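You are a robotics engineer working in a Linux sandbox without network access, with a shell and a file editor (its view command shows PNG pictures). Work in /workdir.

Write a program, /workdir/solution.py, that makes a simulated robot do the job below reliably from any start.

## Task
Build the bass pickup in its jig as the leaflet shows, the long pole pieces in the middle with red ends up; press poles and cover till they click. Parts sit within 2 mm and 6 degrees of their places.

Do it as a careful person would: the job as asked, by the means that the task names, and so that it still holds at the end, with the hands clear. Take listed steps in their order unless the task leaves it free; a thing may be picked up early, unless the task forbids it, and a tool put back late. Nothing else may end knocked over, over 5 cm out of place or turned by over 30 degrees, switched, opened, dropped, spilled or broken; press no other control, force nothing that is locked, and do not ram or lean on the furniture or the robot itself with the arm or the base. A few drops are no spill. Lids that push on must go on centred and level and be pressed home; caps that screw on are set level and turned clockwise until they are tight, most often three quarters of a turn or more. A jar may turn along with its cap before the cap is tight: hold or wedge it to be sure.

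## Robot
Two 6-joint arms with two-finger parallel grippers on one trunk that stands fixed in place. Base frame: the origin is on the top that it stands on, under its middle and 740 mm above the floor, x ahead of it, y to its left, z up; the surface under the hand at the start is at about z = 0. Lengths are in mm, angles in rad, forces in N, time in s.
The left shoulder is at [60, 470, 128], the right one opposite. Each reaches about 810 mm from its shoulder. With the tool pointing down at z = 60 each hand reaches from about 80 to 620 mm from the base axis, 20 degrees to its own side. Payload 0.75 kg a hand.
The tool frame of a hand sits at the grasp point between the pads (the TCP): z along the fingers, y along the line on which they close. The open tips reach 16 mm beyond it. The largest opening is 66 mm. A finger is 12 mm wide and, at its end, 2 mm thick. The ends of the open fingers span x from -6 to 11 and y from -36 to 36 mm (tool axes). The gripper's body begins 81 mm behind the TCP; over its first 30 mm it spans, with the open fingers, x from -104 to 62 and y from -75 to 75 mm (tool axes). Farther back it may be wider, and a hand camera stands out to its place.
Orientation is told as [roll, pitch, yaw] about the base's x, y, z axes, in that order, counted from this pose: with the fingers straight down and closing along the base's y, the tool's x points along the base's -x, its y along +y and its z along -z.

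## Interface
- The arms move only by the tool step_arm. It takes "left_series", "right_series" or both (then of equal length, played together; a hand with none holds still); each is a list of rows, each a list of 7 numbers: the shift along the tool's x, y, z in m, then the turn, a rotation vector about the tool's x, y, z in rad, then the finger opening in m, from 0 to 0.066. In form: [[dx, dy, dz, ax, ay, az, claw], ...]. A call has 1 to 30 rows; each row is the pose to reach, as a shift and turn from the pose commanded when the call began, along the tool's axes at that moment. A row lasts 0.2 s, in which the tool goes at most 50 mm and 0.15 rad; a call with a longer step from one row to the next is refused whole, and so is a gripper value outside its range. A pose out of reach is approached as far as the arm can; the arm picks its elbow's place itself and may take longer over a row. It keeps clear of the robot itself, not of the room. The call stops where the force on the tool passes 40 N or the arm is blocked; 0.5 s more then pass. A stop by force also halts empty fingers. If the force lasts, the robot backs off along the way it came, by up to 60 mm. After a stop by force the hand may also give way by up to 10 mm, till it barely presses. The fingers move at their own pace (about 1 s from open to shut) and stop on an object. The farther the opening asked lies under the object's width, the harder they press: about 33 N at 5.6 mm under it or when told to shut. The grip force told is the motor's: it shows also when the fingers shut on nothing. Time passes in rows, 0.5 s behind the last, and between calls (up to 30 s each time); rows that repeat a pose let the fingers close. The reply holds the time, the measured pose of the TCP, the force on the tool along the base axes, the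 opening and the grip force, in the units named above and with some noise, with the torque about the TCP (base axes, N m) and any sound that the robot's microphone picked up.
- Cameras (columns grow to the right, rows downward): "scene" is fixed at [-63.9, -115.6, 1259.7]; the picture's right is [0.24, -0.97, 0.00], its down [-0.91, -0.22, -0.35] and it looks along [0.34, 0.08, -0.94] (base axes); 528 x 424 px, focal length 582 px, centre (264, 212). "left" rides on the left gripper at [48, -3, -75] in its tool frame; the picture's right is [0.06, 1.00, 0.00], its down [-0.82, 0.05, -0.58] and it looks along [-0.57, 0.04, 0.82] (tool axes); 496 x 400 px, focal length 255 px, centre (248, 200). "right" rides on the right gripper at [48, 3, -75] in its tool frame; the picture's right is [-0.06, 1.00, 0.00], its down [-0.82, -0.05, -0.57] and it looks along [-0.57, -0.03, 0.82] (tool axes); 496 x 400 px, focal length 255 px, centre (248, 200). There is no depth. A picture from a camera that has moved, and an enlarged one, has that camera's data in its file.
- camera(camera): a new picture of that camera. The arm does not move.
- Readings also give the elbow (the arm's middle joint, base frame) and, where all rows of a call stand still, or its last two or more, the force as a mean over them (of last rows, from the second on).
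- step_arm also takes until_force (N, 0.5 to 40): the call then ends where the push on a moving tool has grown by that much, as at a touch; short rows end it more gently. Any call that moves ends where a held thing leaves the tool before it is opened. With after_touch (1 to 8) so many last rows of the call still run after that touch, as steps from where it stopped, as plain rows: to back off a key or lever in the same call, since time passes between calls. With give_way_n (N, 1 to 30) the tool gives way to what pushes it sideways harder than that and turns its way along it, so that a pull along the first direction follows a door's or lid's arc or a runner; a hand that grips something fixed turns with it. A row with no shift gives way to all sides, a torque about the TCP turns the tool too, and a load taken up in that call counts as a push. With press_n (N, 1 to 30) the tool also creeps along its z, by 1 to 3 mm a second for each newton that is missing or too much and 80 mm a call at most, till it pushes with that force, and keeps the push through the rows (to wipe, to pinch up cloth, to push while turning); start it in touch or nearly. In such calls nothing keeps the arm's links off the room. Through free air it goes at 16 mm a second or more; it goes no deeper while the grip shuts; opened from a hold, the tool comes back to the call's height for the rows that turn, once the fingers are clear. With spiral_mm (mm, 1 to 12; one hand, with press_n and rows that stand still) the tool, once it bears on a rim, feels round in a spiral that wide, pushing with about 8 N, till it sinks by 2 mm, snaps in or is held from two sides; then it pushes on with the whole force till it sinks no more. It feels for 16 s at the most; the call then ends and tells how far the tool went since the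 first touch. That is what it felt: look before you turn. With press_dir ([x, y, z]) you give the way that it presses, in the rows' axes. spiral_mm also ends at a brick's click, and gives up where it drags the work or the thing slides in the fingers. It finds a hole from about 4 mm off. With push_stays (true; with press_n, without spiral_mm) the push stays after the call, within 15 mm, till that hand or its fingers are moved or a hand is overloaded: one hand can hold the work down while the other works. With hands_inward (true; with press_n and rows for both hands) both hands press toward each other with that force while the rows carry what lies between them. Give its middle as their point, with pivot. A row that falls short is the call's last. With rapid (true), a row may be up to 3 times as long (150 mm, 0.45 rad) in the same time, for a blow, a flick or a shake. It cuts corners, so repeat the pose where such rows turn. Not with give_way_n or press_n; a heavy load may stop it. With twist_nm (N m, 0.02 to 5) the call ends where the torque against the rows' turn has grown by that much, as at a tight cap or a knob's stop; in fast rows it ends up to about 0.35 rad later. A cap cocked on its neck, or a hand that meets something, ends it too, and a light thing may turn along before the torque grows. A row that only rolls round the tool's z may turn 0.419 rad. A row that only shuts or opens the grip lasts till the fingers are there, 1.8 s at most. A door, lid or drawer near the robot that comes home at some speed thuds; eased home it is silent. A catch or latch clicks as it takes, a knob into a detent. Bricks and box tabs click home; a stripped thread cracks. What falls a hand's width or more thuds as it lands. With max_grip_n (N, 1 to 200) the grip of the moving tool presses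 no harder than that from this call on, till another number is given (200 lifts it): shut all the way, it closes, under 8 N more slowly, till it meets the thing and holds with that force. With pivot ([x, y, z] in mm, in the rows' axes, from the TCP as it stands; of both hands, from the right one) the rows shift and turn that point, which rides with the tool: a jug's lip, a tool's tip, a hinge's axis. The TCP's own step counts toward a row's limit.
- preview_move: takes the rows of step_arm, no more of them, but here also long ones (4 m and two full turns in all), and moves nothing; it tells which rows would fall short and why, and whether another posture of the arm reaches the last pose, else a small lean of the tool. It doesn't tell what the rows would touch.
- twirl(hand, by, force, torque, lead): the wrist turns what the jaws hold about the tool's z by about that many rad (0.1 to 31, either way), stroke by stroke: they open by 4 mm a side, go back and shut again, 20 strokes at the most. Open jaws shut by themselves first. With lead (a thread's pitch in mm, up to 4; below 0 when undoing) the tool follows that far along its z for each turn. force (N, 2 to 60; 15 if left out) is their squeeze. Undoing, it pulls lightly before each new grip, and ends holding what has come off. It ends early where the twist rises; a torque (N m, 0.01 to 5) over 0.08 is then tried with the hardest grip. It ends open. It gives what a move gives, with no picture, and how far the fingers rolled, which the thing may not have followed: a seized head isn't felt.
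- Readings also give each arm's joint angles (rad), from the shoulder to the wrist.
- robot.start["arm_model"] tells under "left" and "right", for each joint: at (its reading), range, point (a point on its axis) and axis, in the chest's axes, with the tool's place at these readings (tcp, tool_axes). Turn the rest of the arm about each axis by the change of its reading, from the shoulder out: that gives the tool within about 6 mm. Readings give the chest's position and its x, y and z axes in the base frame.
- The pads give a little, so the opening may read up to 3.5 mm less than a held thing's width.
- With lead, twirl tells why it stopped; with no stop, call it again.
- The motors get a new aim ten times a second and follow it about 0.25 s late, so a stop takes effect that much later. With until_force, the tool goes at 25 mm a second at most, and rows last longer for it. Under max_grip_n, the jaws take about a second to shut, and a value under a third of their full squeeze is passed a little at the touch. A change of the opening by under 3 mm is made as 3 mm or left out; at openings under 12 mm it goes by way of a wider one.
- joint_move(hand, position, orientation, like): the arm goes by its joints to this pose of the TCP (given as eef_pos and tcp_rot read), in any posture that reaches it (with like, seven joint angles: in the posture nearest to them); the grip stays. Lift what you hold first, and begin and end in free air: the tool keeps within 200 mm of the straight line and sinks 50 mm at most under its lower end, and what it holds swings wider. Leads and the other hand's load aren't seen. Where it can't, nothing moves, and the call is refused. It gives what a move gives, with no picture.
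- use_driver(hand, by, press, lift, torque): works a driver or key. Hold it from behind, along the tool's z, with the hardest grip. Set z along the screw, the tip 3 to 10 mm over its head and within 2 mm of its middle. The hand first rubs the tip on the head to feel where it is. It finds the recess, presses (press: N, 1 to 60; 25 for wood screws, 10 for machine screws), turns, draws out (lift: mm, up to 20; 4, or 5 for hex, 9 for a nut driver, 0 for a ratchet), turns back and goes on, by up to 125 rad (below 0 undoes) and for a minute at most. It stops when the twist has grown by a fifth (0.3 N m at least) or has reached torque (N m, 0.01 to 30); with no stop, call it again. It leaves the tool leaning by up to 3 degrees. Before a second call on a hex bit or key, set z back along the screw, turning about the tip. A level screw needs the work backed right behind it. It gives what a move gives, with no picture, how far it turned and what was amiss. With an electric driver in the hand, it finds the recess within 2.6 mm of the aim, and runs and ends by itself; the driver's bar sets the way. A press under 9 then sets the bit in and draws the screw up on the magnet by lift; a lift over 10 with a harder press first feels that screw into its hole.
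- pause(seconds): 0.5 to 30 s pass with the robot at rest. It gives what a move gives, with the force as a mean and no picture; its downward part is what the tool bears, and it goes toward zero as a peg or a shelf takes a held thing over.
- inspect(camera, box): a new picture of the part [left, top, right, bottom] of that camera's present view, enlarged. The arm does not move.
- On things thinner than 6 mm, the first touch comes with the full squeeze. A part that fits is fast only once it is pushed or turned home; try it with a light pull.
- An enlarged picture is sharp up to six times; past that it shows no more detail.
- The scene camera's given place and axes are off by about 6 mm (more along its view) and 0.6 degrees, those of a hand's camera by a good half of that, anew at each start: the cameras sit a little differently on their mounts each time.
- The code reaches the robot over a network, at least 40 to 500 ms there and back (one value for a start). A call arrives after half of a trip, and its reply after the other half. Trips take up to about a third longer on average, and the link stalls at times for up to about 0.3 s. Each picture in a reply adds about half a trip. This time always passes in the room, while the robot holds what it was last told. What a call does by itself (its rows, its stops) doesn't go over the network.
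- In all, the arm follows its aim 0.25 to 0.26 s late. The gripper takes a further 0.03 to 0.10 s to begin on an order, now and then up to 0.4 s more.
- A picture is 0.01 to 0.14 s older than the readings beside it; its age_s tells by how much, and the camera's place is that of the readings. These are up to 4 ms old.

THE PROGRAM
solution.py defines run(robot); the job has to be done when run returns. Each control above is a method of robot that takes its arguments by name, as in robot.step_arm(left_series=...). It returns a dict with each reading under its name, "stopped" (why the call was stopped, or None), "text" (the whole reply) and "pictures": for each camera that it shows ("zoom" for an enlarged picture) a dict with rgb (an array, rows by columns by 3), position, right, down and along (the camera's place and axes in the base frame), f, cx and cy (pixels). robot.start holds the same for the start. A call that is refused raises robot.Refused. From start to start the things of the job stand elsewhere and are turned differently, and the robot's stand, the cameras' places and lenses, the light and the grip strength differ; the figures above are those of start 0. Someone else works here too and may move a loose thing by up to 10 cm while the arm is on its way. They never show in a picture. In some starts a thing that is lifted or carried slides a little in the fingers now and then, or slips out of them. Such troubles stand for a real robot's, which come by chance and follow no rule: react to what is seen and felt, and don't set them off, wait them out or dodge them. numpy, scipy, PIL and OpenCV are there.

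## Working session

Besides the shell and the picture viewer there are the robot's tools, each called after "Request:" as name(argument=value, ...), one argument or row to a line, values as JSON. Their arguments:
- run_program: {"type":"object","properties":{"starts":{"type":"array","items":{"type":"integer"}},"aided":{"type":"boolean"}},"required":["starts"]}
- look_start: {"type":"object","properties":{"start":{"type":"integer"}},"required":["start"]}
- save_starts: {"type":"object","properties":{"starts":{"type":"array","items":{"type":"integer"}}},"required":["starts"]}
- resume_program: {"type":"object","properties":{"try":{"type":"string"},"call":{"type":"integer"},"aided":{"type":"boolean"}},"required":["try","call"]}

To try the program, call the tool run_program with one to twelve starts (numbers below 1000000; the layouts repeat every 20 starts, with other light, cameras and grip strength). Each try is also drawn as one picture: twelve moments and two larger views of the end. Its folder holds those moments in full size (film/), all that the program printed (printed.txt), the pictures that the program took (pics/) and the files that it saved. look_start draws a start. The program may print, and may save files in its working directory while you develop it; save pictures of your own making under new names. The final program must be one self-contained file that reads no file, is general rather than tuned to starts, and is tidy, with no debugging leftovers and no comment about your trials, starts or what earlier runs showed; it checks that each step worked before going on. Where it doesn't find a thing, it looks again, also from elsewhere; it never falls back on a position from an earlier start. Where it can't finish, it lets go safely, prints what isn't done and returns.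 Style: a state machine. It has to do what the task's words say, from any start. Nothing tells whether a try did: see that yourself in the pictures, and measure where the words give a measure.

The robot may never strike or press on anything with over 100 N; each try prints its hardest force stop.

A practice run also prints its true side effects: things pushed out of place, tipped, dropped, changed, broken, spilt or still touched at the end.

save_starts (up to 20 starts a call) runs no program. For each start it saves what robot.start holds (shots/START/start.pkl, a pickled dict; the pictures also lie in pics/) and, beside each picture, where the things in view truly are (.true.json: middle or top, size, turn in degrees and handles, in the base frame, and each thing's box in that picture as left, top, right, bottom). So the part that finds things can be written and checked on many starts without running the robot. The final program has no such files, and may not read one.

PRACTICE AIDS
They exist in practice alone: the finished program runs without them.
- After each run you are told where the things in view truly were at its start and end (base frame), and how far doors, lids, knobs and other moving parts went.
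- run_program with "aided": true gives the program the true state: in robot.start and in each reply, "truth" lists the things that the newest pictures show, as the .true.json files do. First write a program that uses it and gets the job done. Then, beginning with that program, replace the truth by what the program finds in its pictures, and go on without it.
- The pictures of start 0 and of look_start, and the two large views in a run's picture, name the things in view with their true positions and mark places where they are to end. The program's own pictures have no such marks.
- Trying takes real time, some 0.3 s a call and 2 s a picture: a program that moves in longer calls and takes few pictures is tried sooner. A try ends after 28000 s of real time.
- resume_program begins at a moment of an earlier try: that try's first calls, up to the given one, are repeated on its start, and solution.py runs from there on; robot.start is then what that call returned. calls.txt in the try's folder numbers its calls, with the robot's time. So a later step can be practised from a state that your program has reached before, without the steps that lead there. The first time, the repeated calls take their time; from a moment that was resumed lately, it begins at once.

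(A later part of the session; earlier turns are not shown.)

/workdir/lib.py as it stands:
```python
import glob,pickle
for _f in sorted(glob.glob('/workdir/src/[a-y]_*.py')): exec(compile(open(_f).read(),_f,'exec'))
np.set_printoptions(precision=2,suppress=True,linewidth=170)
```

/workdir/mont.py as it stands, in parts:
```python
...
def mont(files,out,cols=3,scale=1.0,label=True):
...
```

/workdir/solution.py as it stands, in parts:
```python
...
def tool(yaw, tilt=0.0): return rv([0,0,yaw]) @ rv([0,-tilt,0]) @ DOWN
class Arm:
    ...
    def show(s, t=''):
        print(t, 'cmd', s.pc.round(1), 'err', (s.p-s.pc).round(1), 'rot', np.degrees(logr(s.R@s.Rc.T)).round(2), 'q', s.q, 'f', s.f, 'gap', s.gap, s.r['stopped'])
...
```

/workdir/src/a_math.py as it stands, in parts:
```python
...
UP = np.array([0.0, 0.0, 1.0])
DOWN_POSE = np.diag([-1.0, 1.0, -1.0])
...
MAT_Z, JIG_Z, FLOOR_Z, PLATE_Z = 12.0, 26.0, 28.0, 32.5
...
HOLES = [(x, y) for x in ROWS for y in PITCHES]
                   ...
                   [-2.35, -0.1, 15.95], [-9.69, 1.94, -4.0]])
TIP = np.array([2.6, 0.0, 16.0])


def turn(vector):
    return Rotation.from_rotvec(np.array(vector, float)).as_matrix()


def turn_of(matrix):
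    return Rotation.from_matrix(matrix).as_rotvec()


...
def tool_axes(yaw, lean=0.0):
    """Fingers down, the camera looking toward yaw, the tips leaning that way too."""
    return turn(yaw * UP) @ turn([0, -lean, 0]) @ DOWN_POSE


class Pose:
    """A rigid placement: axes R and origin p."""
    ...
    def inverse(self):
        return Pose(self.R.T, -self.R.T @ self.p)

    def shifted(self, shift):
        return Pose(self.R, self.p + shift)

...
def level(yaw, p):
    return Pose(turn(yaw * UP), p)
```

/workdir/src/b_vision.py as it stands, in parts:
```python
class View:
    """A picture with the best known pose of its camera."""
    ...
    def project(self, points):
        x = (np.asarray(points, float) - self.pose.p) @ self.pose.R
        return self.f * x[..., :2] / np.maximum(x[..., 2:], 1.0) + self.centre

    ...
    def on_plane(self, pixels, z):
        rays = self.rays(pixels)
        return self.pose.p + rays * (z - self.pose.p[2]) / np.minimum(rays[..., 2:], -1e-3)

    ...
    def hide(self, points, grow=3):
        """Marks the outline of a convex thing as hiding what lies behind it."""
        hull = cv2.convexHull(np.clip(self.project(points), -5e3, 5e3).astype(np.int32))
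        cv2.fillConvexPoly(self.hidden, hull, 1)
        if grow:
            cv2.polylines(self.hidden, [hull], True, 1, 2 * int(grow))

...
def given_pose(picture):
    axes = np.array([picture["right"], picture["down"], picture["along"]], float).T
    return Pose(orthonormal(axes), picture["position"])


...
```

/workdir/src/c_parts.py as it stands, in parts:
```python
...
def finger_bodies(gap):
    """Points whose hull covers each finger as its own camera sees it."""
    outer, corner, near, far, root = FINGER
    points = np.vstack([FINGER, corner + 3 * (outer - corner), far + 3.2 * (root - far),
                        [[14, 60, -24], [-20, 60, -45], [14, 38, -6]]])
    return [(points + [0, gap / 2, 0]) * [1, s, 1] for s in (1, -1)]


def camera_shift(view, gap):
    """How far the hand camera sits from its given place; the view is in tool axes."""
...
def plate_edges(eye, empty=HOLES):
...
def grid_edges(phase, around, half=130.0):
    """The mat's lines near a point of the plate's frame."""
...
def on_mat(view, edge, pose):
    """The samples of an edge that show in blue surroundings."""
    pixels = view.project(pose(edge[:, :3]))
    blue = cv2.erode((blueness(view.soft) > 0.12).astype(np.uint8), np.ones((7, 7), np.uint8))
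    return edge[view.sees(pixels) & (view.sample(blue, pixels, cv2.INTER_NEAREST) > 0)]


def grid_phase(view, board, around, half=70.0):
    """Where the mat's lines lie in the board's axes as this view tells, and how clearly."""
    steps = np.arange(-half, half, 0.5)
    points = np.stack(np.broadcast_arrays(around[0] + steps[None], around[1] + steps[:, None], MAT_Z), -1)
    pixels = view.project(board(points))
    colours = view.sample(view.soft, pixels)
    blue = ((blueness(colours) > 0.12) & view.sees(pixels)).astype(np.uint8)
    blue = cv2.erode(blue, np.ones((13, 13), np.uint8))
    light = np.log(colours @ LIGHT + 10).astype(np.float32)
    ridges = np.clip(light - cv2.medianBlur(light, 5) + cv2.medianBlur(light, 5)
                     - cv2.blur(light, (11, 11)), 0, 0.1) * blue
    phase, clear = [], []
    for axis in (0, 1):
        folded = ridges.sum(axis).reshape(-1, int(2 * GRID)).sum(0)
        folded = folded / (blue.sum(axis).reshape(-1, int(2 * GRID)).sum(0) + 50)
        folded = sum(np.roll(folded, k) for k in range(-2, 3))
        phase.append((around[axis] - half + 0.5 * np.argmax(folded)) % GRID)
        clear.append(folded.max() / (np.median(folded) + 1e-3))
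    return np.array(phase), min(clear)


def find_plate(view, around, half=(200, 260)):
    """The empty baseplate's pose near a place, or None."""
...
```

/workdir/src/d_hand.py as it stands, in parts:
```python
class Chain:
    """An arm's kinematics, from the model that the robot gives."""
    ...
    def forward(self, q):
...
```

View /workdir/tmp/m.png

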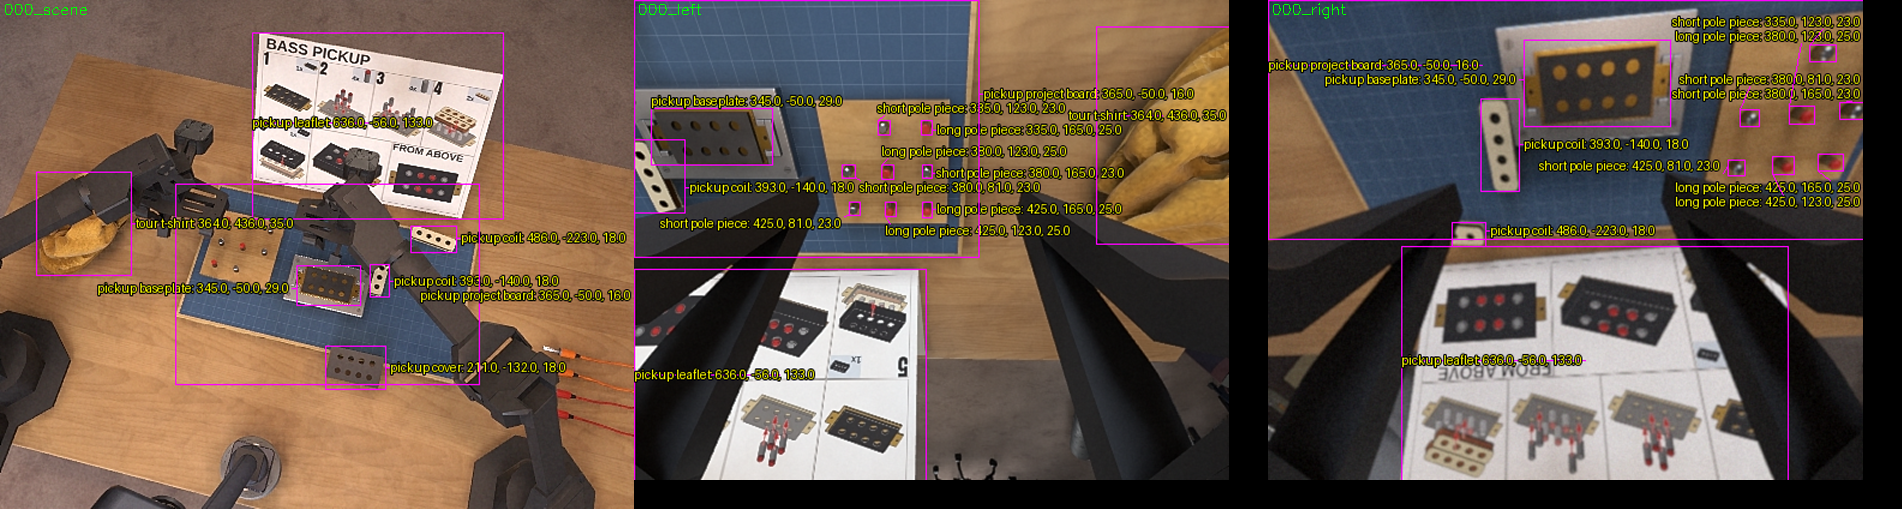

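```bash
cd /workdir && python3 - <<'E'
import re
s=open('src/c_parts.py').read()
s=s.replace("""    ridges = np.clip(light - cv2.medianBlur(light, 5) + cv2.medianBlur(light, 5)
                     - cv2.blur(light, (11, 11)), 0, 0.1) * blue
""","""    ridges = np.clip(light - cv2.blur(light, (11, 11)), 0, 0.1) * blue
""")
open('src/c_parts.py','w').write(s)
s=open('src/d_hand.py').read()
s=s[:s.index('class Hand')] if 'class Hand' in s else s+"\n\n"
s+='''class Hand:
    """An arm with its camera.  pose is where the tool truly is, as far as is known."""

    def __init__(self, robot, side):
        self.robot, self.side = robot, side
        self.chain = Chain(robot.start, side)
        self.lens = robot.start["pictures"][side]
        self.given_mount = self.chain.tool.inverse() @ given_pose(self.lens)
        self.mount = self.given_mount
        self.offsets = np.zeros(6)
        self.opening = OPEN
        self.take(robot.start)
        self.command = Pose(DOWN_POSE, self.reading.p)

    def take(self, reply):
        self.reply = reply
        self.gap = reply[self.side + "_finger_gap"]
        self.force = np.array(reply.get(self.side + "_mean force", reply[self.side + "_ft_force"]))
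        self.q = np.array(reply[self.side + "_joint angles"])[self.chain.used]
        axes = Rotation.from_euler("xyz", reply[self.side + "_tcp_rot"]).as_matrix()
        self.read(Pose(axes @ DOWN_POSE, reply[self.side + "_eef_pos"]))

    def read(self, reading):
        self.reading = reading
        self.q = self.chain.inverse(reading, self.q)[0]
        self.pose = self.chain.forward(self.q + self.offsets)[0]

    def correct(self, pose):
        """Takes this as the tool's true pose, putting the difference down to the joints."""
        self.offsets = self.chain.inverse(pose, self.q + self.offsets)[0] - self.q
        self.read(self.reading)

    def as_read(self, goal):
        """What the readings will say when the tool is truly at the goal."""
        q, met = self.chain.inverse(goal, self.q + self.offsets)
        if met:
            return self.chain.forward(q - self.offsets)[0]
        return Pose(self.reading.R @ self.pose.R.T @ goal.R, goal.p + self.reading.p - self.pose.p)

    def play(self, path, **options):
        """Commands a list of poses, one a row."""
        back = self.command.inverse()
        rows = [[float(x) for x in (*back(pose.p) / 1000, *turn_of(back.R @ pose.R).round(7),
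                                    self.opening / 1000)] for pose in path]
        self.take(self.robot.step_arm(**{self.side + "_series": rows}, **options))
        self.command = self.reading if self.reply["stopped"] else path[-1]
        return self.reply

    def travel(self, end, step=30.0, rest=1, **options):
        start = self.command
        shift, spin = end.p - start.p, turn_of(end.R @ start.R.T)
        count = int(np.ceil(max(np.linalg.norm(shift) / step, np.linalg.norm(spin) / 0.13, 1)))
        path = [Pose(turn(spin * k / count) @ start.R, start.p + shift * k / count)
                for k in range(1, count + 1)] + [end] * rest
        for first in range(0, len(path), 30):
            if self.play(path[first:first + 30], **options)["stopped"]:
                break
        return self.reply

    def go(self, goal, **options):
        return self.travel(self.as_read(goal).shifted(SAG * UP), **options)

    def shift(self, by, **options):
        return self.travel(self.command.shifted(by), **options)

    def grip(self, opening, **options):
        self.opening = opening
        return self.play([self.command] * 2, **options)

    def camera(self):
        return View(self.lens, self.pose @ self.mount)

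    def look(self, point=None, zoom=1.0):
        """A picture, enlarged round a point if one is given."""
        if point is None:
            picture = self.robot.camera(camera=self.side)["pictures"][self.side]
        else:
            camera = self.camera()
            size = np.round(camera.size / zoom)
            corner = np.round(np.clip(camera.project(point) - size / 2, 0, camera.size - size))
            frame = [int(x) for x in (*corner, *(corner + size))]
            picture = self.robot.inspect(camera=self.side, box=frame)["pictures"]["zoom"]
        self.read(given_pose(picture) @ self.given_mount.inverse())
        view = View(picture, self.pose @ self.mount)
        for finger in finger_bodies(self.gap):
            view.hide(self.pose(finger))
        return view
'''
open('src/d_hand.py','w').write(s)
s=open('src/a_math.py').read()
if 'OPEN' not in s:
    s=s.replace("TIP = np.array([2.6, 0.0, 16.0])\n","TIP = np.array([2.6, 0.0, 16.0])\nOPEN = 66.0\nSAG = 3.0\n")
open('src/a_math.py','w').write(s)
E
cat > dbg.py <<'E'
import pickle
LOG=[]
np.set_printoptions(precision=2,suppress=True,linewidth=170)
_look=Hand.look
def _l(self,point=None,zoom=1.0):
    v=_look(self,point,zoom)
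    LOG.append(dict(tag=TAG[0],side=self.side,rgb=v.rgb.astype(np.uint8),f=v.f,cx=v.centre[0]+.5,cy=v.centre[1]+.5,cam=(v.pose.R,v.pose.p),tool=(self.pose.R,self.pose.p),gap=self.gap,t=self.reply['time']))
    return v
Hand.look=_l
TAG=['']
def tag(t): TAG[0]=t
def dump(): pickle.dump(LOG,open('log.pkl','wb'))
E
cat > build.sh <<'E'
#!/bin/bash
# build.sh [experiment files]: solution.py = src parts + given files
cd /workdir
python3 - "$@" <<'P'
import glob,sys
fs=sorted(glob.glob('src/[a-y]_*.py'))+sys.argv[1:]
open('solution.py','w').write('\n\n'.join(open(f).read().rstrip('\n')+'\n' for f in fs))
compile(open('solution.py').read(),'s','exec')
P
E
chmod +x build.sh
cat >> lib.py <<'E'
def load(path):
    L=pickle.load(open(path if path.endswith('.pkl') else path+'/log.pkl','rb'))
    for e in L:
        if 'rgb' in e: e['cam']=Pose(*e['cam']); e['tool']=Pose(*e['tool'])
    return L
def view_of(e,hide=True):
    v=View(e,e['cam'])
    if hide:
        for B in finger_bodies(e['gap']): v.hide(e['tool'](B))
    return v
import mont
def draw(v,edges,pose=None,img=None,col=(0,255,0)):
    img=np.clip(v.rgb,0,255).astype(np.uint8).copy() if img is None else img
    for e in edges:
        e=e[0] if isinstance(e,tuple) else e
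        P=e[:,:3] if pose is None else pose(e[:,:3])
        for u in v.project(P):
            if 0<=u[0]<img.shape[1]-1 and 0<=u[1]<img.shape[0]-1: img[int(round(u[1])),int(round(u[0]))]=col
    return img
E
cat mont.py
cat > e1.py <<'E'
def relock(h, board, views, empty=HOLES, loose=(.03,4), reach=3.0):
    v=views[-1]
    around=board.inverse()(v.on_plane(v.size*[.5,.3],MAT_Z))
    G=on_mat(v,grid_edges((14,14),around),board)
    P,tal=fit(views,lambda e:plate_edges(e,empty)+[(G,'grid')],board,[loose[0]]*3+[loose[1]]*3,reach,around)
    old=h.pose; h.correct(board@P.inverse()@h.pose)
    print(' fix',h.pose.p-old.p,np.degrees(turn_of(h.pose.R@old.R.T)),tal.tolist())
def approach(h, goal, point, show=False, above=30):
    target=goal(point)
    if above:
        h.go(goal.shifted(UP*above)); h.shift(-UP*max(2,(h.pose(point)-target)[2]-above+12),step=6)
        R=goal.R@h.pose.R.T
        h.travel(Pose(R@h.command.R,h.command.p+(target-(h.pose.p+goal.R@point))*[1,1,0]-3*UP))
    for k in range(30):
        e=target-h.pose(point)
        if show: print('  e',e,np.degrees(turn_of(goal.R@h.pose.R.T)),h.force)
        if e[2]>-0.5: break
        h.shift([.8*e[0],.8*e[1],max(e[2]*.8-.3,-3)],rest=0)
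def truth(h,name):
    r=h.robot.camera(camera=h.side)
    return [(t['centre'],t['tilt']) for t in r['truth']['things'] if name in t['name']] if isinstance(r['truth'],dict) else [(t['centre'],t['tilt']) for t in r['truth'] if name in t['name']]
def run(robot):
  try:
    L=Hand(robot,'left'); R=Hand(robot,'right'); d=np.radians
    R.go(Pose(DOWN_POSE,[280,-300,230]))
    board=level(0,[345,-50,0]); A=tool_axes(d(-80),d(22))
    L.go(Pose(tool_axes(d(-80),d(10)),[330,20,170]))
    v=L.look(); P=find_plate(v,board.p); L.correct(board@P.inverse()@L.pose); relock(L,board,[L.look()])
    L.go(Pose(tool_axes(d(-80)),[275,100,80]))
    v=L.look(L.pose(TIP),2); v.pose=L.mount; v.hidden[:]=0
    sh,q=camera_shift(v,L.gap); print(sh,q); L.mount=L.mount.shifted(sh)
    L.go(Pose(A,[340,-10,110])); relock(L,board,[L.look()],reach=6); relock(L,board,[L.look()])
    empty=list(HOLES)
    for n,(src,hole,mode) in enumerate([((35,173),(-12.5,-9.5),0),((-10,215),(12.5,-9.5),1),((80,173),(-12.5,9.5),2)]):
        top=board([*src,38.0]); print('POLE',n,mode)
        G=np.array([2.6,0,10.0])   # tool point on the pole axis
        goal=Pose(A,top-5*UP-A@G)
        L.opening=26; L.go(goal.shifted(UP*45)); tag('rack'); relock(L,board,[L.look()],[]); L.look(top,4)
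        approach(L,goal,G,n==0)
        tag('pre'); L.look(top,4)
        L.grip(0); L.grip(0); print('gap',L.gap,L.reply['left_grasp_force'],L.force); tag('gripped'); L.look(top,4)
        foot=L.pose.inverse()(top-26*UP); foot[1]=0; print('foot',foot)
        L.shift(UP*45,step=8); print('gap',L.gap); tag('held'); L.look(L.pose(foot+A.T@UP*13),4)
        H=board([*hole,PLATE_Z]); goal=Pose(A,H+2*UP-A@foot)
        L.go(goal.shifted(UP*40)); tag('over'); relock(L,board,[L.look()],empty)
        approach(L,goal.shifted(UP*8),foot); relock(L,board,[L.look(H,2)],empty,reach=1.5)
        approach(L,goal,foot,n==0,0); tag('near'); L.look(H+8*UP,4)
        down=[float(x) for x in L.command.R.T@-UP]
        if mode==0:
            for k in range(14):
                r=L.shift(-2*UP,rest=1); print(L.pose(foot)-H,L.force,L.gap,r['stopped'],r.get('sound'), [l for l in r['text'].split('\n') if 'sound' in l.lower() or 'click' in l.lower()])
                if r['stopped']: break
        elif mode==1:
            for F in (6,12,20,28):
                r=L.play([L.command]*8,press_n=F,press_dir=down); print(F,L.pose(foot)-H,L.force,L.gap,r['stopped'],[l for l in r['text'].split('\n') if not l.startswith(('left_','right_','chest'))])
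        else:
            r=L.play([L.command]*5,press_n=20,press_dir=down,spiral_mm=4); print(L.pose(foot)-H,L.force,L.gap,r['stopped'],[l for l in r['text'].split('\n') if not l.startswith(('left_','right_','chest'))])
        tag('pressed'); L.look(H+8*UP,4)
        L.grip(22); L.grip(22); print('opened',L.pose(foot)-H); L.shift(UP*50,step=10); tag('after'); L.look(H+8*UP,4); empty.remove(hole)
        print(truth(L,'long'))
  finally: dump()
E
./build.sh dbg.py e1.py
```

```text
import sys,cv2,numpy as np,os
def mont(files,out,cols=3,scale=1.0,label=True):
    ims=[]
    for f in files:
        im=cv2.imread(f) if isinstance(f,str) else f
        if scale!=1: im=cv2.resize(im,None,fx=scale,fy=scale,interpolation=cv2.INTER_CUBIC if scale>1 else cv2.INTER_AREA)
        if label and isinstance(f,str): cv2.putText(im,os.path.basename(f)[:-4],(3,14),0,0.5,(0,255,0),1)
        ims.append(im)
    H=max(i.shape[0] for i in ims);W=max(i.shape[1] for i in ims)
    rows=(len(ims)+cols-1)//cols
    M=np.zeros((H*rows,W*cols,3),np.uint8)
    for k,i in enumerate(ims): M[k//cols*H:k//cols*H+i.shape[0],k%cols*W:k%cols*W+i.shape[1]]=i
    cv2.imwrite(out,M)
if __name__=='__main__':
    mont(sys.argv[4:],sys.argv[1],int(sys.argv[2]),float(sys.argv[3]))
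```

Request:
run_program(
  starts=[0],
  aided=true,
)

```text
start 0: the program ran to its end; ended at 198 s after 178 calls; force stops 2, the hardest at 44 N; side effects: none; picture: runs/008_start0/film.png
truly, at the start (base frame, mm): pickup coil middle [393.0, -140.0, 18.0], turned -3.0 degrees; pickup coil middle [486.0, -223.0, 18.0], turned -98.0 degrees; short pole piece middle [380.0, 165.0, 23.0], turned -90.0 degrees; long pole piece middle [425.0, 165.0, 25.0], turned -90.0 degrees; long pole piece middle [335.0, 165.0, 25.0], turned -90.0 degrees; short pole piece middle [380.0, 81.0, 23.0], turned -90.0 degrees; short pole piece middle [425.0, 81.0, 23.0], turned -90.0 degrees; long pole piece middle [380.0, 123.0, 25.0], turned -90.0 degrees; long pole piece middle [425.0, 123.0, 25.0], turned -90.0 degrees; short pole piece middle [335.0, 123.0, 23.0], turned -90.0 degrees; pickup cover middle [211.0, -132.0, 18.0], turned -89.0 degrees; pickup baseplate middle [345.0, -50.0, 29.0], turned -90.0 degrees; pickup project board middle [365.0, -50.0, 16.0], turned -90.0 degrees; pickup leaflet middle [636.0, -56.0, 133.0], turned -88.0 degrees; tour t-shirt middle [364.0, 436.0, 35.0], its own corners (two of the hem, then the upper outer ends) [[388.0, 376.0, 1.0], [341.0, 427.0, 1.0], [375.0, 542.0, 1.0], [403.0, 460.0, 1.0]], the middle of its top edge [386.0, 452.0, 77.0], 17% lying open
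truly, at the end (base frame, mm): pickup coil middle [445.0, 2.0, 18.0], turned -4.0 degrees; pickup coil middle [536.0, -84.0, 18.0], turned -99.0 degrees; pickup cover middle [201.0, -78.0, 10.0], turned -55.0 degrees; pickup baseplate middle [399.0, 94.0, 29.0], turned -91.0 degrees; pickup project board middle [419.0, 94.0, 16.0], turned -91.0 degrees; orange patch plug middle [292.0, -489.0, 7.0], turned 172.0 degrees; red patch plug middle [253.0, -489.0, 7.0], turned 8.0 degrees; orange patch plug middle [328.0, -489.0, 7.0], turned 11.0 degrees; red patch plug middle [217.0, -489.0, 7.0], turned 155.0 degrees; pickup leaflet middle [653.0, -56.0, 133.0], turned -91.0 degrees; orange patch lead middle [310.0, -600.0, 3.0]; red patch lead middle [235.0, -600.0, 3.0]
0.7   0.39 -0.24] [-0.4  2.   5.8] 8.0 None None []
[-0.57 -0.06 -0.23] [-0.7  2.6  6.8] 8.0 None None []
[ 0.32 -1.14 -0.22] [ 2.8 -4.6 10.9] 8.0 None None []
[ 0.72 -2.29 -0.5 ] [ 6.6 -9.4 12.4] 8.0 None None []
[ 0.72 -2.29 -0.4 ] [ 1.7 -2.  10.5] 8.0 None None []
[ 1.02 -2.74 -0.5 ] [ 2.1 -3.5 12.5] 8.0 None None []
[ 1.32 -3.92 -1.07] [ 3.6 -6.4 16.4] 8.0 None None []
[ 1.56 -4.27 -1.16] [ 4.9 -7.3 16.3] 8.0 None None []
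[ 1.79 -5.07 -1.25] [ 4.  -7.  16.7] 8.0 None None []
[ 1.93 -5.41 -1.35] [ 2.5 -3.9 15.6] 8.0 None None []
[ 2.23 -5.87 -1.25] [ 2.5 -3.3 17.2] 8.0 None None []
[ 2.53 -6.42 -1.56] [ 2.6 -4.6 17.7] 8.0 None None []
[ 2.77 -6.76 -1.75] [ 1.4 -3.1 20.2] 8.0 None None []
[ 3.07 -7.24 -2.14] [-0.4  1.3 18.6] 8.0 None None []
opened [  4.2   -4.5  -13.38]
[([422.0, 167.0, 25.0], 0), ([333.0, -65.0, 45.0], 0), ([422.0, 125.0, 25.0], 0)]
POLE 1 1
 fix [ 3.88 -1.62  0.09] [ 0.3   0.44 -0.49] [[69, 132], [0, 0], [157, 202]]
gap 8.0 33.1 [ 3.23 -1.13  6.74]
foot [10.02  0.   27.67]
gap 8.0
 fix [-1.97 -0.98  2.14] [-0.64 -0.18  0.01] [[78, 87], [62, 81], [300, 337]]
 fix [-0.02 -0.29  0.24] [-0.04 -0.07 -0.06] [[59, 63], [64, 90], [42, 47]]
6 [ 0.49 -1.89  0.3 ] [ 4.51 -6.09  9.65] 8.0 None ['time: 104.6', "left joints allow a turn about the tool's z of: [2.618, -3.316]"]
12 [ 1.02 -4.03 -0.15] [ 6.3  -8.97 14.02] 8.0 None ['time: 106.9', "left joints allow a turn about the tool's z of: [2.618, -3.316]"]
20 [ 2.57 -8.82 -3.44] [ 3.98 -6.42 18.65] 8.0 None ['time: 109.2', "left joints allow a turn about the tool's z of: [2.618, -3.316]"]
28 [  5.08 -14.44 -11.61] [ 1.89 -3.37 24.57] 8.0 None ['time: 111.5', "left joints allow a turn about the tool's z of: [2.618, -3.316]"]
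opened [ 11.28 -13.2  -11.73]
[([419.0, 167.0, 25.0], 0), ([361.0, -83.0, 37.0], 90), ([323.0, -48.0, 37.0], 90), ([420.0, 125.0, 25.0], 0)]
POLE 2 2
 fix [-3.35 -2.82 -0.43] [0.15 0.34 1.25] [[0, 0], [0, 0], [109, 121]]
gap 8.8 33.1 [-1.75  7.24 25.73]
foot [18.14  0.   29.51]
gap 0.0
 fix [-2.55 -0.52 -0.53] [-0.08 -0.2   0.59] [[0, 99], [0, 89], [208, 416]]
 fix [-0.01 -0.48  0.15] [-0.03 -0.01  0.05] [[0, 72], [0, 69], [97, 189]]
[  2.96  -3.13 -37.34] [ 1.41 -2.32 10.63] 0.0 None ['time: 192.2', "left joints allow a turn about the tool's z of: [2.618, -3.491]", 'the left tool went since the first touch: [0.8, 1.0, 0.0]', 'stops so far: 2, the hardest at 44 N']
opened [  8.38  -0.2  -37.25]
[([484.0, 307.0, 25.0], 0), ([386.0, 93.0, 37.0], 90), ([483.0, 265.0, 25.0], 0)]
```

View /workdir/runs/008_start0/film.png

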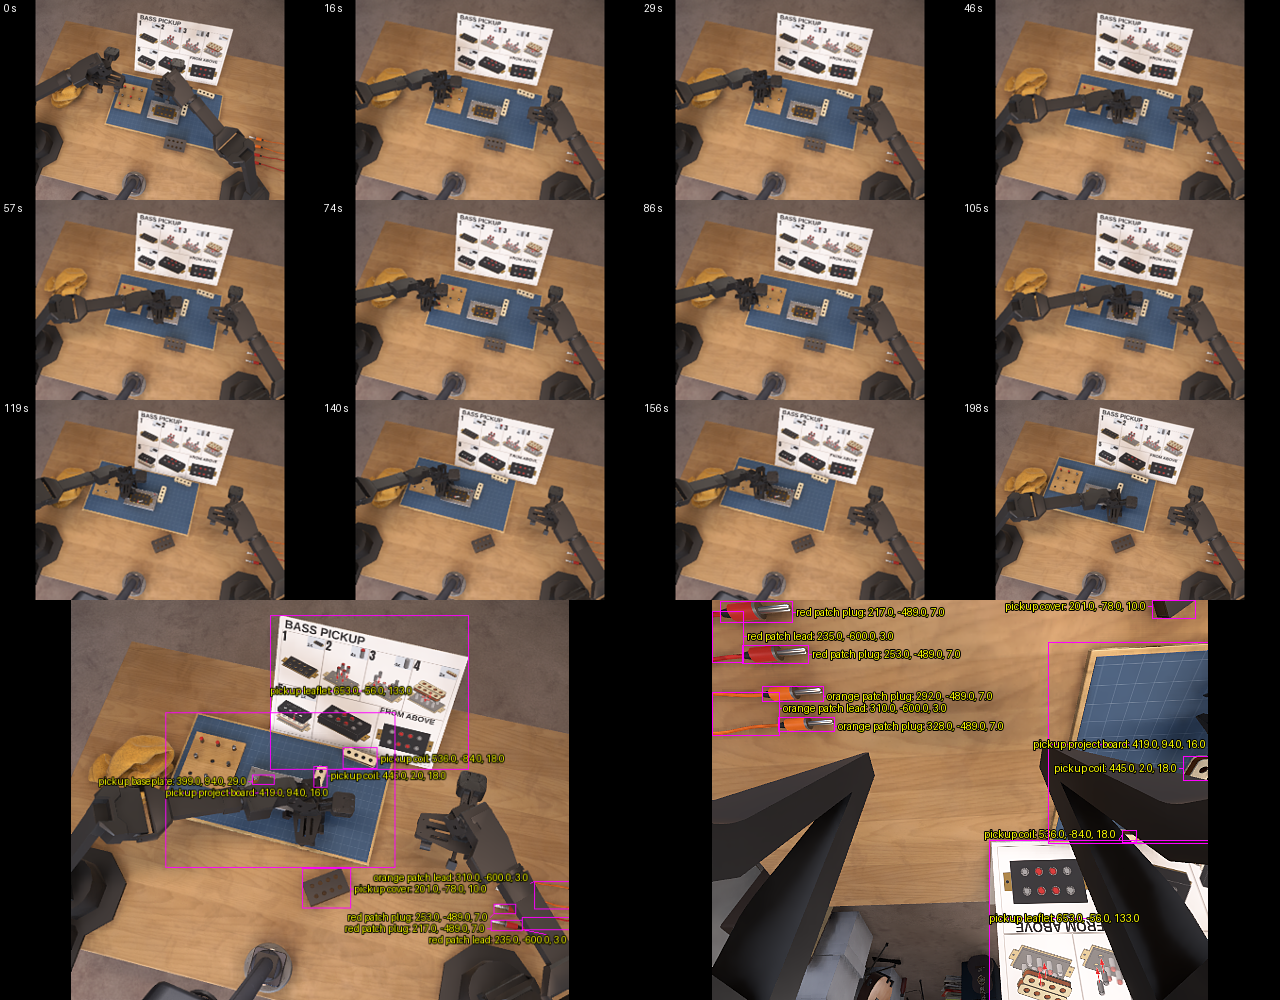

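```bash
cd /workdir && head -48 runs/008_start0/printed.txt | cut -c1-170; cat > show.py <<'E'
from lib import *
import sys
L=load(sys.argv[1]); tags=sys.argv[2].split(',') if len(sys.argv)>2 and sys.argv[2]!='all' else None
cols=int(sys.argv[3]) if len(sys.argv)>3 else 4; sc=float(sys.argv[4]) if len(sys.argv)>4 else 1
sl=eval('slice(%s)'%sys.argv[5]) if len(sys.argv)>5 else slice(None)
ims=[]
for i,e in enumerate(L):
    if 'rgb' in e and (tags is None or e['tag'] in tags):
        im=e['rgb'][...,::-1].copy(); cv2.putText(im,'%d %s %s t%d'%(i,e['side'][0],e['tag'],e['t']),(3,16),0,.6,(0,255,0),1); ims.append(im)
print(len(ims)); mont.mont(ims[sl],'tmp/m.png',cols,sc)
E
python3 show.py runs/008_start0 rack,pre,gripped,held,near,pressed,after 4 0.8 0,16
```

```text
 fix [ 2.11  1.84 -7.31] [-1.91  0.57 -0.22] [[123, 132], [129, 129], [467, 484]]
[ 0.17  4.54 -0.05] 0.945054945054945
 fix [-4.92 -1.59  0.14] [-0.01  0.14 -0.18] [[111, 132], [130, 130], [317, 371]]
 fix [ 0.04 -0.09 -0.08] [ 0.01 -0.01  0.  ] [[114, 132], [131, 131], [363, 384]]
POLE 0 0
 fix [ 1.3  -0.76  0.25] [ 0.02  0.1  -0.01] [[46, 54], [0, 0], [174, 201]]
  e [ -0.24   0.1  -19.09] [ 0.2   0.1  -0.15] [ 0.4 -1.9  3.6]
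  e [ -0.65  -0.49 -17.12] [0.23 0.02 0.22] [ 1.2 -2.1  5. ]
  e [ -0.96  -0.53 -14.82] [ 0.13 -0.06  0.12] [ 2.3 -1.5  5. ]
  e [ -1.41  -0.3  -11.72] [ 0.1  -0.01 -0.15] [ 0.7 -0.6  5.2]
  e [ 0.64 -0.55 -8.32] [ 0.08 -0.   -0.17] [ 2.9 -1.   4.4]
  e [ 0.11 -0.28 -5.24] [ 0.1  -0.1  -0.15] [ 1.9 -1.3  4.9]
  e [-0.14  0.18 -2.65] [ 0.09 -0.09 -0.16] [ 2.1 -1.5  5.2]
  e [-0.28  0.23  0.14] [ 0.08 -0.09 -0.29] [ 1.3 -1.2  4.2]
gap 8.0 32.9 [ 2.09 -0.19  6.92]
foot [11.5   0.   28.65]
gap 8.0
 fix [ 0.7  -0.21 -0.21] [-0.07 -0.04 -0.4 ] [[75, 91], [104, 106], [272, 311]]
 fix [-0.44 -0.12 -0.05] [ 0.03 -0.13  0.07] [[54, 59], [106, 120], [44, 44]]
  e [-0.63 -0.04 -7.26] [-0.32  0.    0.03] [ 2.5 -5.4  4.6]
  e [-0.36 -1.02 -4.85] [-0.28 -0.01  0.01] [ 3.1 -6.1  4.7]
  e [-0.78 -0.12 -5.05] [-0.03  0.17 -0.1 ] [ 3.7 -3.7  4.3]
  e [-0.63  0.83 -2.67] [ 0.09  0.15 -0.04] [ 2.3 -3.6  5. ]
  e [ 0.21 -0.38  1.24] [-0.07  0.06 -0.16] [ 2.5 -3.9  4.9]
[-0.7   0.39 -0.24] [-0.4  2.   5.8] 8.0 None None []
[-0.57 -0.06 -0.23] [-0.7  2.6  6.8] 8.0 None None []
[ 0.32 -1.14 -0.22] [ 2.8 -4.6 10.9] 8.0 None None []
[ 0.72 -2.29 -0.5 ] [ 6.6 -9.4 12.4] 8.0 None None []
[ 0.72 -2.29 -0.4 ] [ 1.7 -2.  10.5] 8.0 None None []
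[ 1.02 -2.74 -0.5 ] [ 2.1 -3.5 12.5] 8.0 None None []
[ 1.32 -3.92 -1.07] [ 3.6 -6.4 16.4] 8.0 None None []
[ 1.56 -4.27 -1.16] [ 4.9 -7.3 16.3] 8.0 None None []
[ 1.79 -5.07 -1.25] [ 4.  -7.  16.7] 8.0 None None []
[ 1.93 -5.41 -1.35] [ 2.5 -3.9 15.6] 8.0 None None []
[ 2.23 -5.87 -1.25] [ 2.5 -3.3 17.2] 8.0 None None []
[ 2.53 -6.42 -1.56] [ 2.6 -4.6 17.7] 8.0 None None []
[ 2.77 -6.76 -1.75] [ 1.4 -3.1 20.2] 8.0 None None []
[ 3.07 -7.24 -2.14] [-0.4  1.3 18.6] 8.0 None None []
opened [  4.2   -4.5  -13.38]
[([422.0, 167.0, 25.0], 0), ([333.0, -65.0, 45.0], 0), ([422.0, 125.0, 25.0], 0)]
POLE 1 1
 fix [ 3.88 -1.62  0.09] [ 0.3   0.44 -0.49] [[69, 132], [0, 0], [157, 202]]
gap 8.0 33.1 [ 3.23 -1.13  6.74]
foot [10.02  0.   27.67]
gap 8.0
 fix [-1.97 -0.98  2.14] [-0.64 -0.18  0.01] [[78, 87], [62, 81], [300, 337]]
 fix [-0.02 -0.29  0.24] [-0.04 -0.07 -0.06] [[59, 63], [64, 90], [42, 47]]
6 [ 0.49 -1.89  0.3 ] [ 4.51 -6.09  9.65] 8.0 None ['time: 104.6', "left joints allow a turn about the tool's z of: [2.618, -3.316]"]
24
```

View /workdir/tmp/m.png

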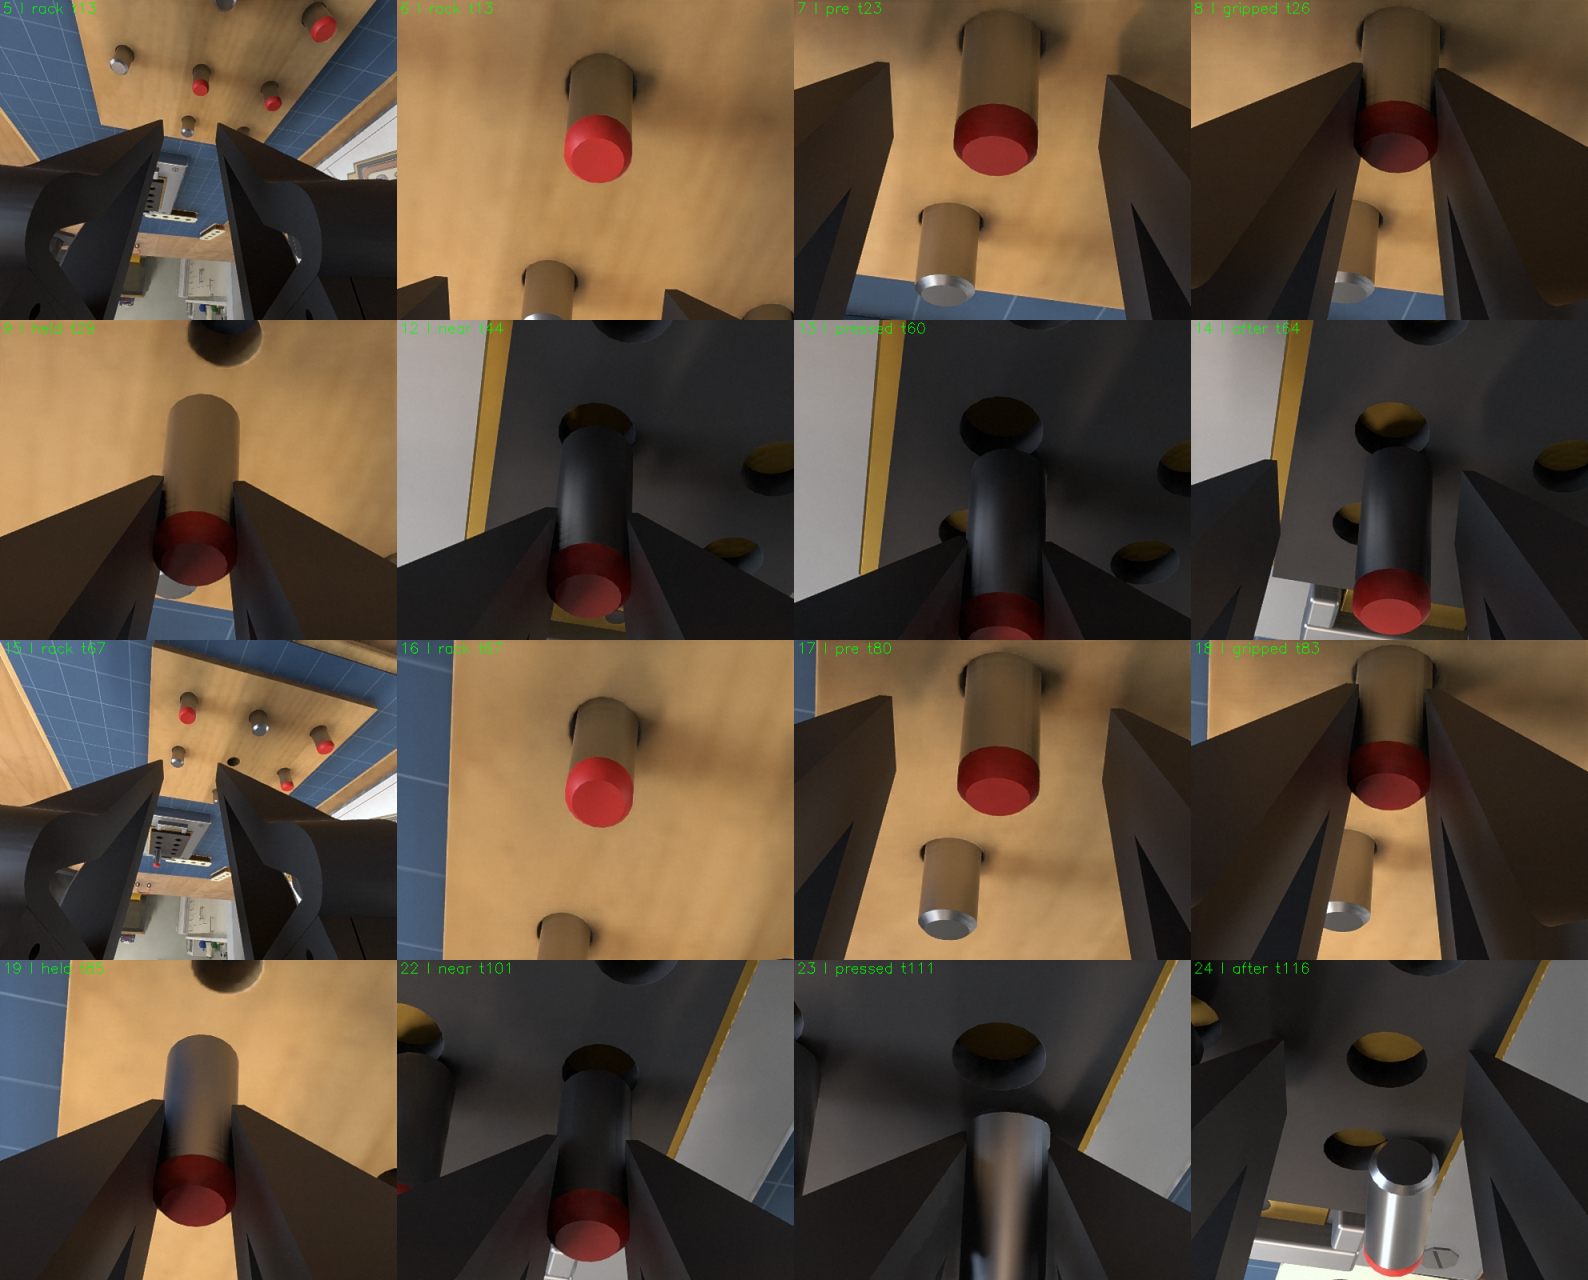

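```bash
cd /workdir
cat > an8.py <<'E'
from lib import *
import plot
for s in (0,1):
    st=pickle.load(open(f'shots/{s}/start.pkl','rb')); log=pickle.load(open(f'runs/007_start{s}/log.pkl','rb'))
    for side in ('left','right'):
        K=Chain(st,side); X=[];Y=[]
        for e in log:
            if e[0]!='move' or e[1]!=side: continue
            r=e[4]
            if r['stopped']: break
            rd=Pose(Rotation.from_euler('xyz',r[side+'_tcp_rot']).as_matrix()@DOWN_POSE,r[side+'_eef_pos'])
            q,_=K.inverse(rd,np.array(r[side+'_joint angles'])[K.used]); qc,ok=K.inverse(Pose(e[3],e[2]),q)
            if not ok: continue
            J=K.forward(q)[1]; w=np.r_[np.array(r[side+'_ft_force'])/1000,r[side+'_wrist_torque']]
            X.append(qc-q);Y.append(-J.T@w)
        X=np.array(X);Y=np.array(Y)
        print(s,side,len(X))
        for j in range(6):
            A=np.c_[X[:,j],np.ones(len(X))]; c=np.linalg.lstsq(A,Y[:,j],rcond=None)[0]
            print('  j',j,'Kp %.1f b %.3f rms %.3f  range tau %.2f..%.2f  dq %.4f..%.4f'%(c[0],c[1],np.std(A@c-Y[:,j]),Y[:,j].min(),Y[:,j].max(),X[:,j].min(),X[:,j].max()))
        if s==0 and side=='left':
            np.set_printoptions(precision=3); print(np.c_[X*100,Y][-28::2])
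E
python3 an8.py
```

```text
0 left 62
  j 0 Kp 38.5 b 0.110 rms 0.370  range tau -0.85..0.87  dq -0.0055..0.0050
  j 1 Kp 206.6 b 1.666 rms 2.409  range tau -2.37..18.96  dq -0.0357..0.0702
  j 2 Kp 328.2 b -0.529 rms 2.222  range tau -5.26..16.43  dq -0.0185..0.0443
  j 3 Kp 22.4 b -0.179 rms 0.213  range tau -0.92..0.27  dq -0.0143..0.0122
  j 4 Kp 85.5 b 1.575 rms 1.742  range tau -3.76..6.05  dq -0.0259..0.0247
  j 5 Kp -1.1 b -0.009 rms 0.050  range tau -0.20..0.07  dq -0.0119..0.0108
[[-0.126  0.632  0.421  1.114 -1.134 -0.797  0.546  2.582  2.354  0.121  0.689  0.048]
 [-0.066  0.668  0.468  0.845 -1.278 -0.573 -0.485  2.431  1.832 -0.183  0.328 -0.023]
 [-0.097  0.367  0.846  0.959 -1.541 -0.691 -0.047  2.582  1.918 -0.031  0.368  0.044]
 [-0.057  0.313  0.91   0.855 -1.575 -0.405 -0.165  2.312  1.749 -0.041  0.3    0.024]
 [-0.075  0.273  0.741  0.811 -1.27  -0.38  -0.226  2.263  2.045 -0.06   0.551  0.043]
 [-0.1    0.361  1.15   0.975 -1.95  -0.564 -0.291  2.475  1.971 -0.103  0.431  0.031]
 [-0.209  0.743  1.101  1.204 -1.615 -1.051  0.481  5.853  5.22  -0.005  1.661  0.045]
 [-0.116  1.37   1.25   0.882 -1.536 -0.81   0.112  6.03   4.15  -0.075  0.87   0.029]
 [-0.167  1.917  1.51   1.083 -1.793 -1.079  0.439  8.008  4.941 -0.086  0.826 -0.01 ]
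 [-0.163  2.909  1.779  0.397 -0.363 -0.719  0.081  7.519  3.306 -0.217  0.278 -0.082]
 [-0.276  3.775  2.42   0.218  0.399 -0.944  0.693 11.618  9.569 -0.398  3.065 -0.148]
 [-0.319  4.73   2.868 -0.222  1.322 -0.632 -0.172 13.767 13.129 -0.706  4.94  -0.09 ]
 [-0.259  5.66   3.543 -0.936  1.468  0.523 -0.499 13.869  9.869 -0.634  3.112 -0.088]
 [-0.272  6.534  4.198 -1.431  2.034  0.438 -0.854 18.156 15.144 -0.923  5.429 -0.088]]
0 right 32
  j 0 Kp 31.9 b 0.030 rms 0.283  range tau -0.51..0.67  dq -0.0063..0.0037
  j 1 Kp 61.5 b 0.455 rms 1.889  range tau -3.15..3.35  dq -0.0277..0.0204
  j 2 Kp 348.9 b -2.672 rms 2.982  range tau -6.31..5.30  dq -0.0057..0.0209
  j 3 Kp -13.5 b -0.033 rms 0.155  range tau -0.34..0.36  dq -0.0038..0.0044
  j 4 Kp -31.1 b -0.520 rms 2.281  range tau -5.23..3.52  dq -0.0273..-0.0086
  j 5 Kp 3.5 b 0.007 rms 0.032  range tau -0.06..0.10  dq -0.0082..0.0086
1 left 61
  j 0 Kp 61.7 b 0.113 rms 0.292  range tau -0.68..0.77  dq -0.0059..0.0043
  j 1 Kp 189.5 b 2.098 rms 2.305  range tau -2.44..15.73  dq -0.0380..0.0621
  j 2 Kp 326.0 b -1.674 rms 1.904  range tau -5.79..12.78  dq -0.0072..0.0475
  j 3 Kp 24.9 b -0.181 rms 0.181  range tau -0.80..0.35  dq -0.0136..0.0115
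  j 4 Kp 92.8 b 1.755 rms 1.746  range tau -4.08..4.62  dq -0.0234..0.0190
  j 5 Kp -4.7 b -0.025 rms 0.053  range tau -0.18..0.09  dq -0.0123..0.0130
1 right 32
  j 0 Kp 97.0 b 0.031 rms 0.177  range tau -0.50..0.52  dq -0.0041..0.0036
  j 1 Kp 58.8 b 0.226 rms 1.380  range tau -2.63..2.40  dq -0.0279..0.0201
  j 2 Kp 145.6 b -0.800 rms 2.770  range tau -5.51..4.17  dq -0.0042..0.0228
  j 3 Kp 5.8 b -0.006 rms 0.120  range tau -0.25..0.27  dq -0.0030..0.0035
  j 4 Kp -39.0 b -0.745 rms 1.872  range tau -4.64..3.06  dq -0.0263..-0.0103
  j 5 Kp 2.7 b 0.007 rms 0.027  range tau -0.07..0.06  dq -0.0082..0.0053
```

```bash
cd /workdir && cat > an9.py <<'E'
from lib import *
L=load('runs/008_start0')
ims=[]
for i,(x,y) in((6,(250,150)),(7,(255,120)),(7,(190,320)),(9,(255,200)),(24,(255,300)),(14,(255,270))):
    im=L[i]['rgb'][...,::-1]; im=cv2.copyMakeBorder(im,130,130,130,130,0)[y:y+260,x+50:x+210]; ims.append(cv2.resize(im,None,fx=2,fy=2,interpolation=cv2.INTER_CUBIC))
mont.mont(ims,'tmp/m.png',6)
E
python3 an9.py
```

```text
(no output)
```

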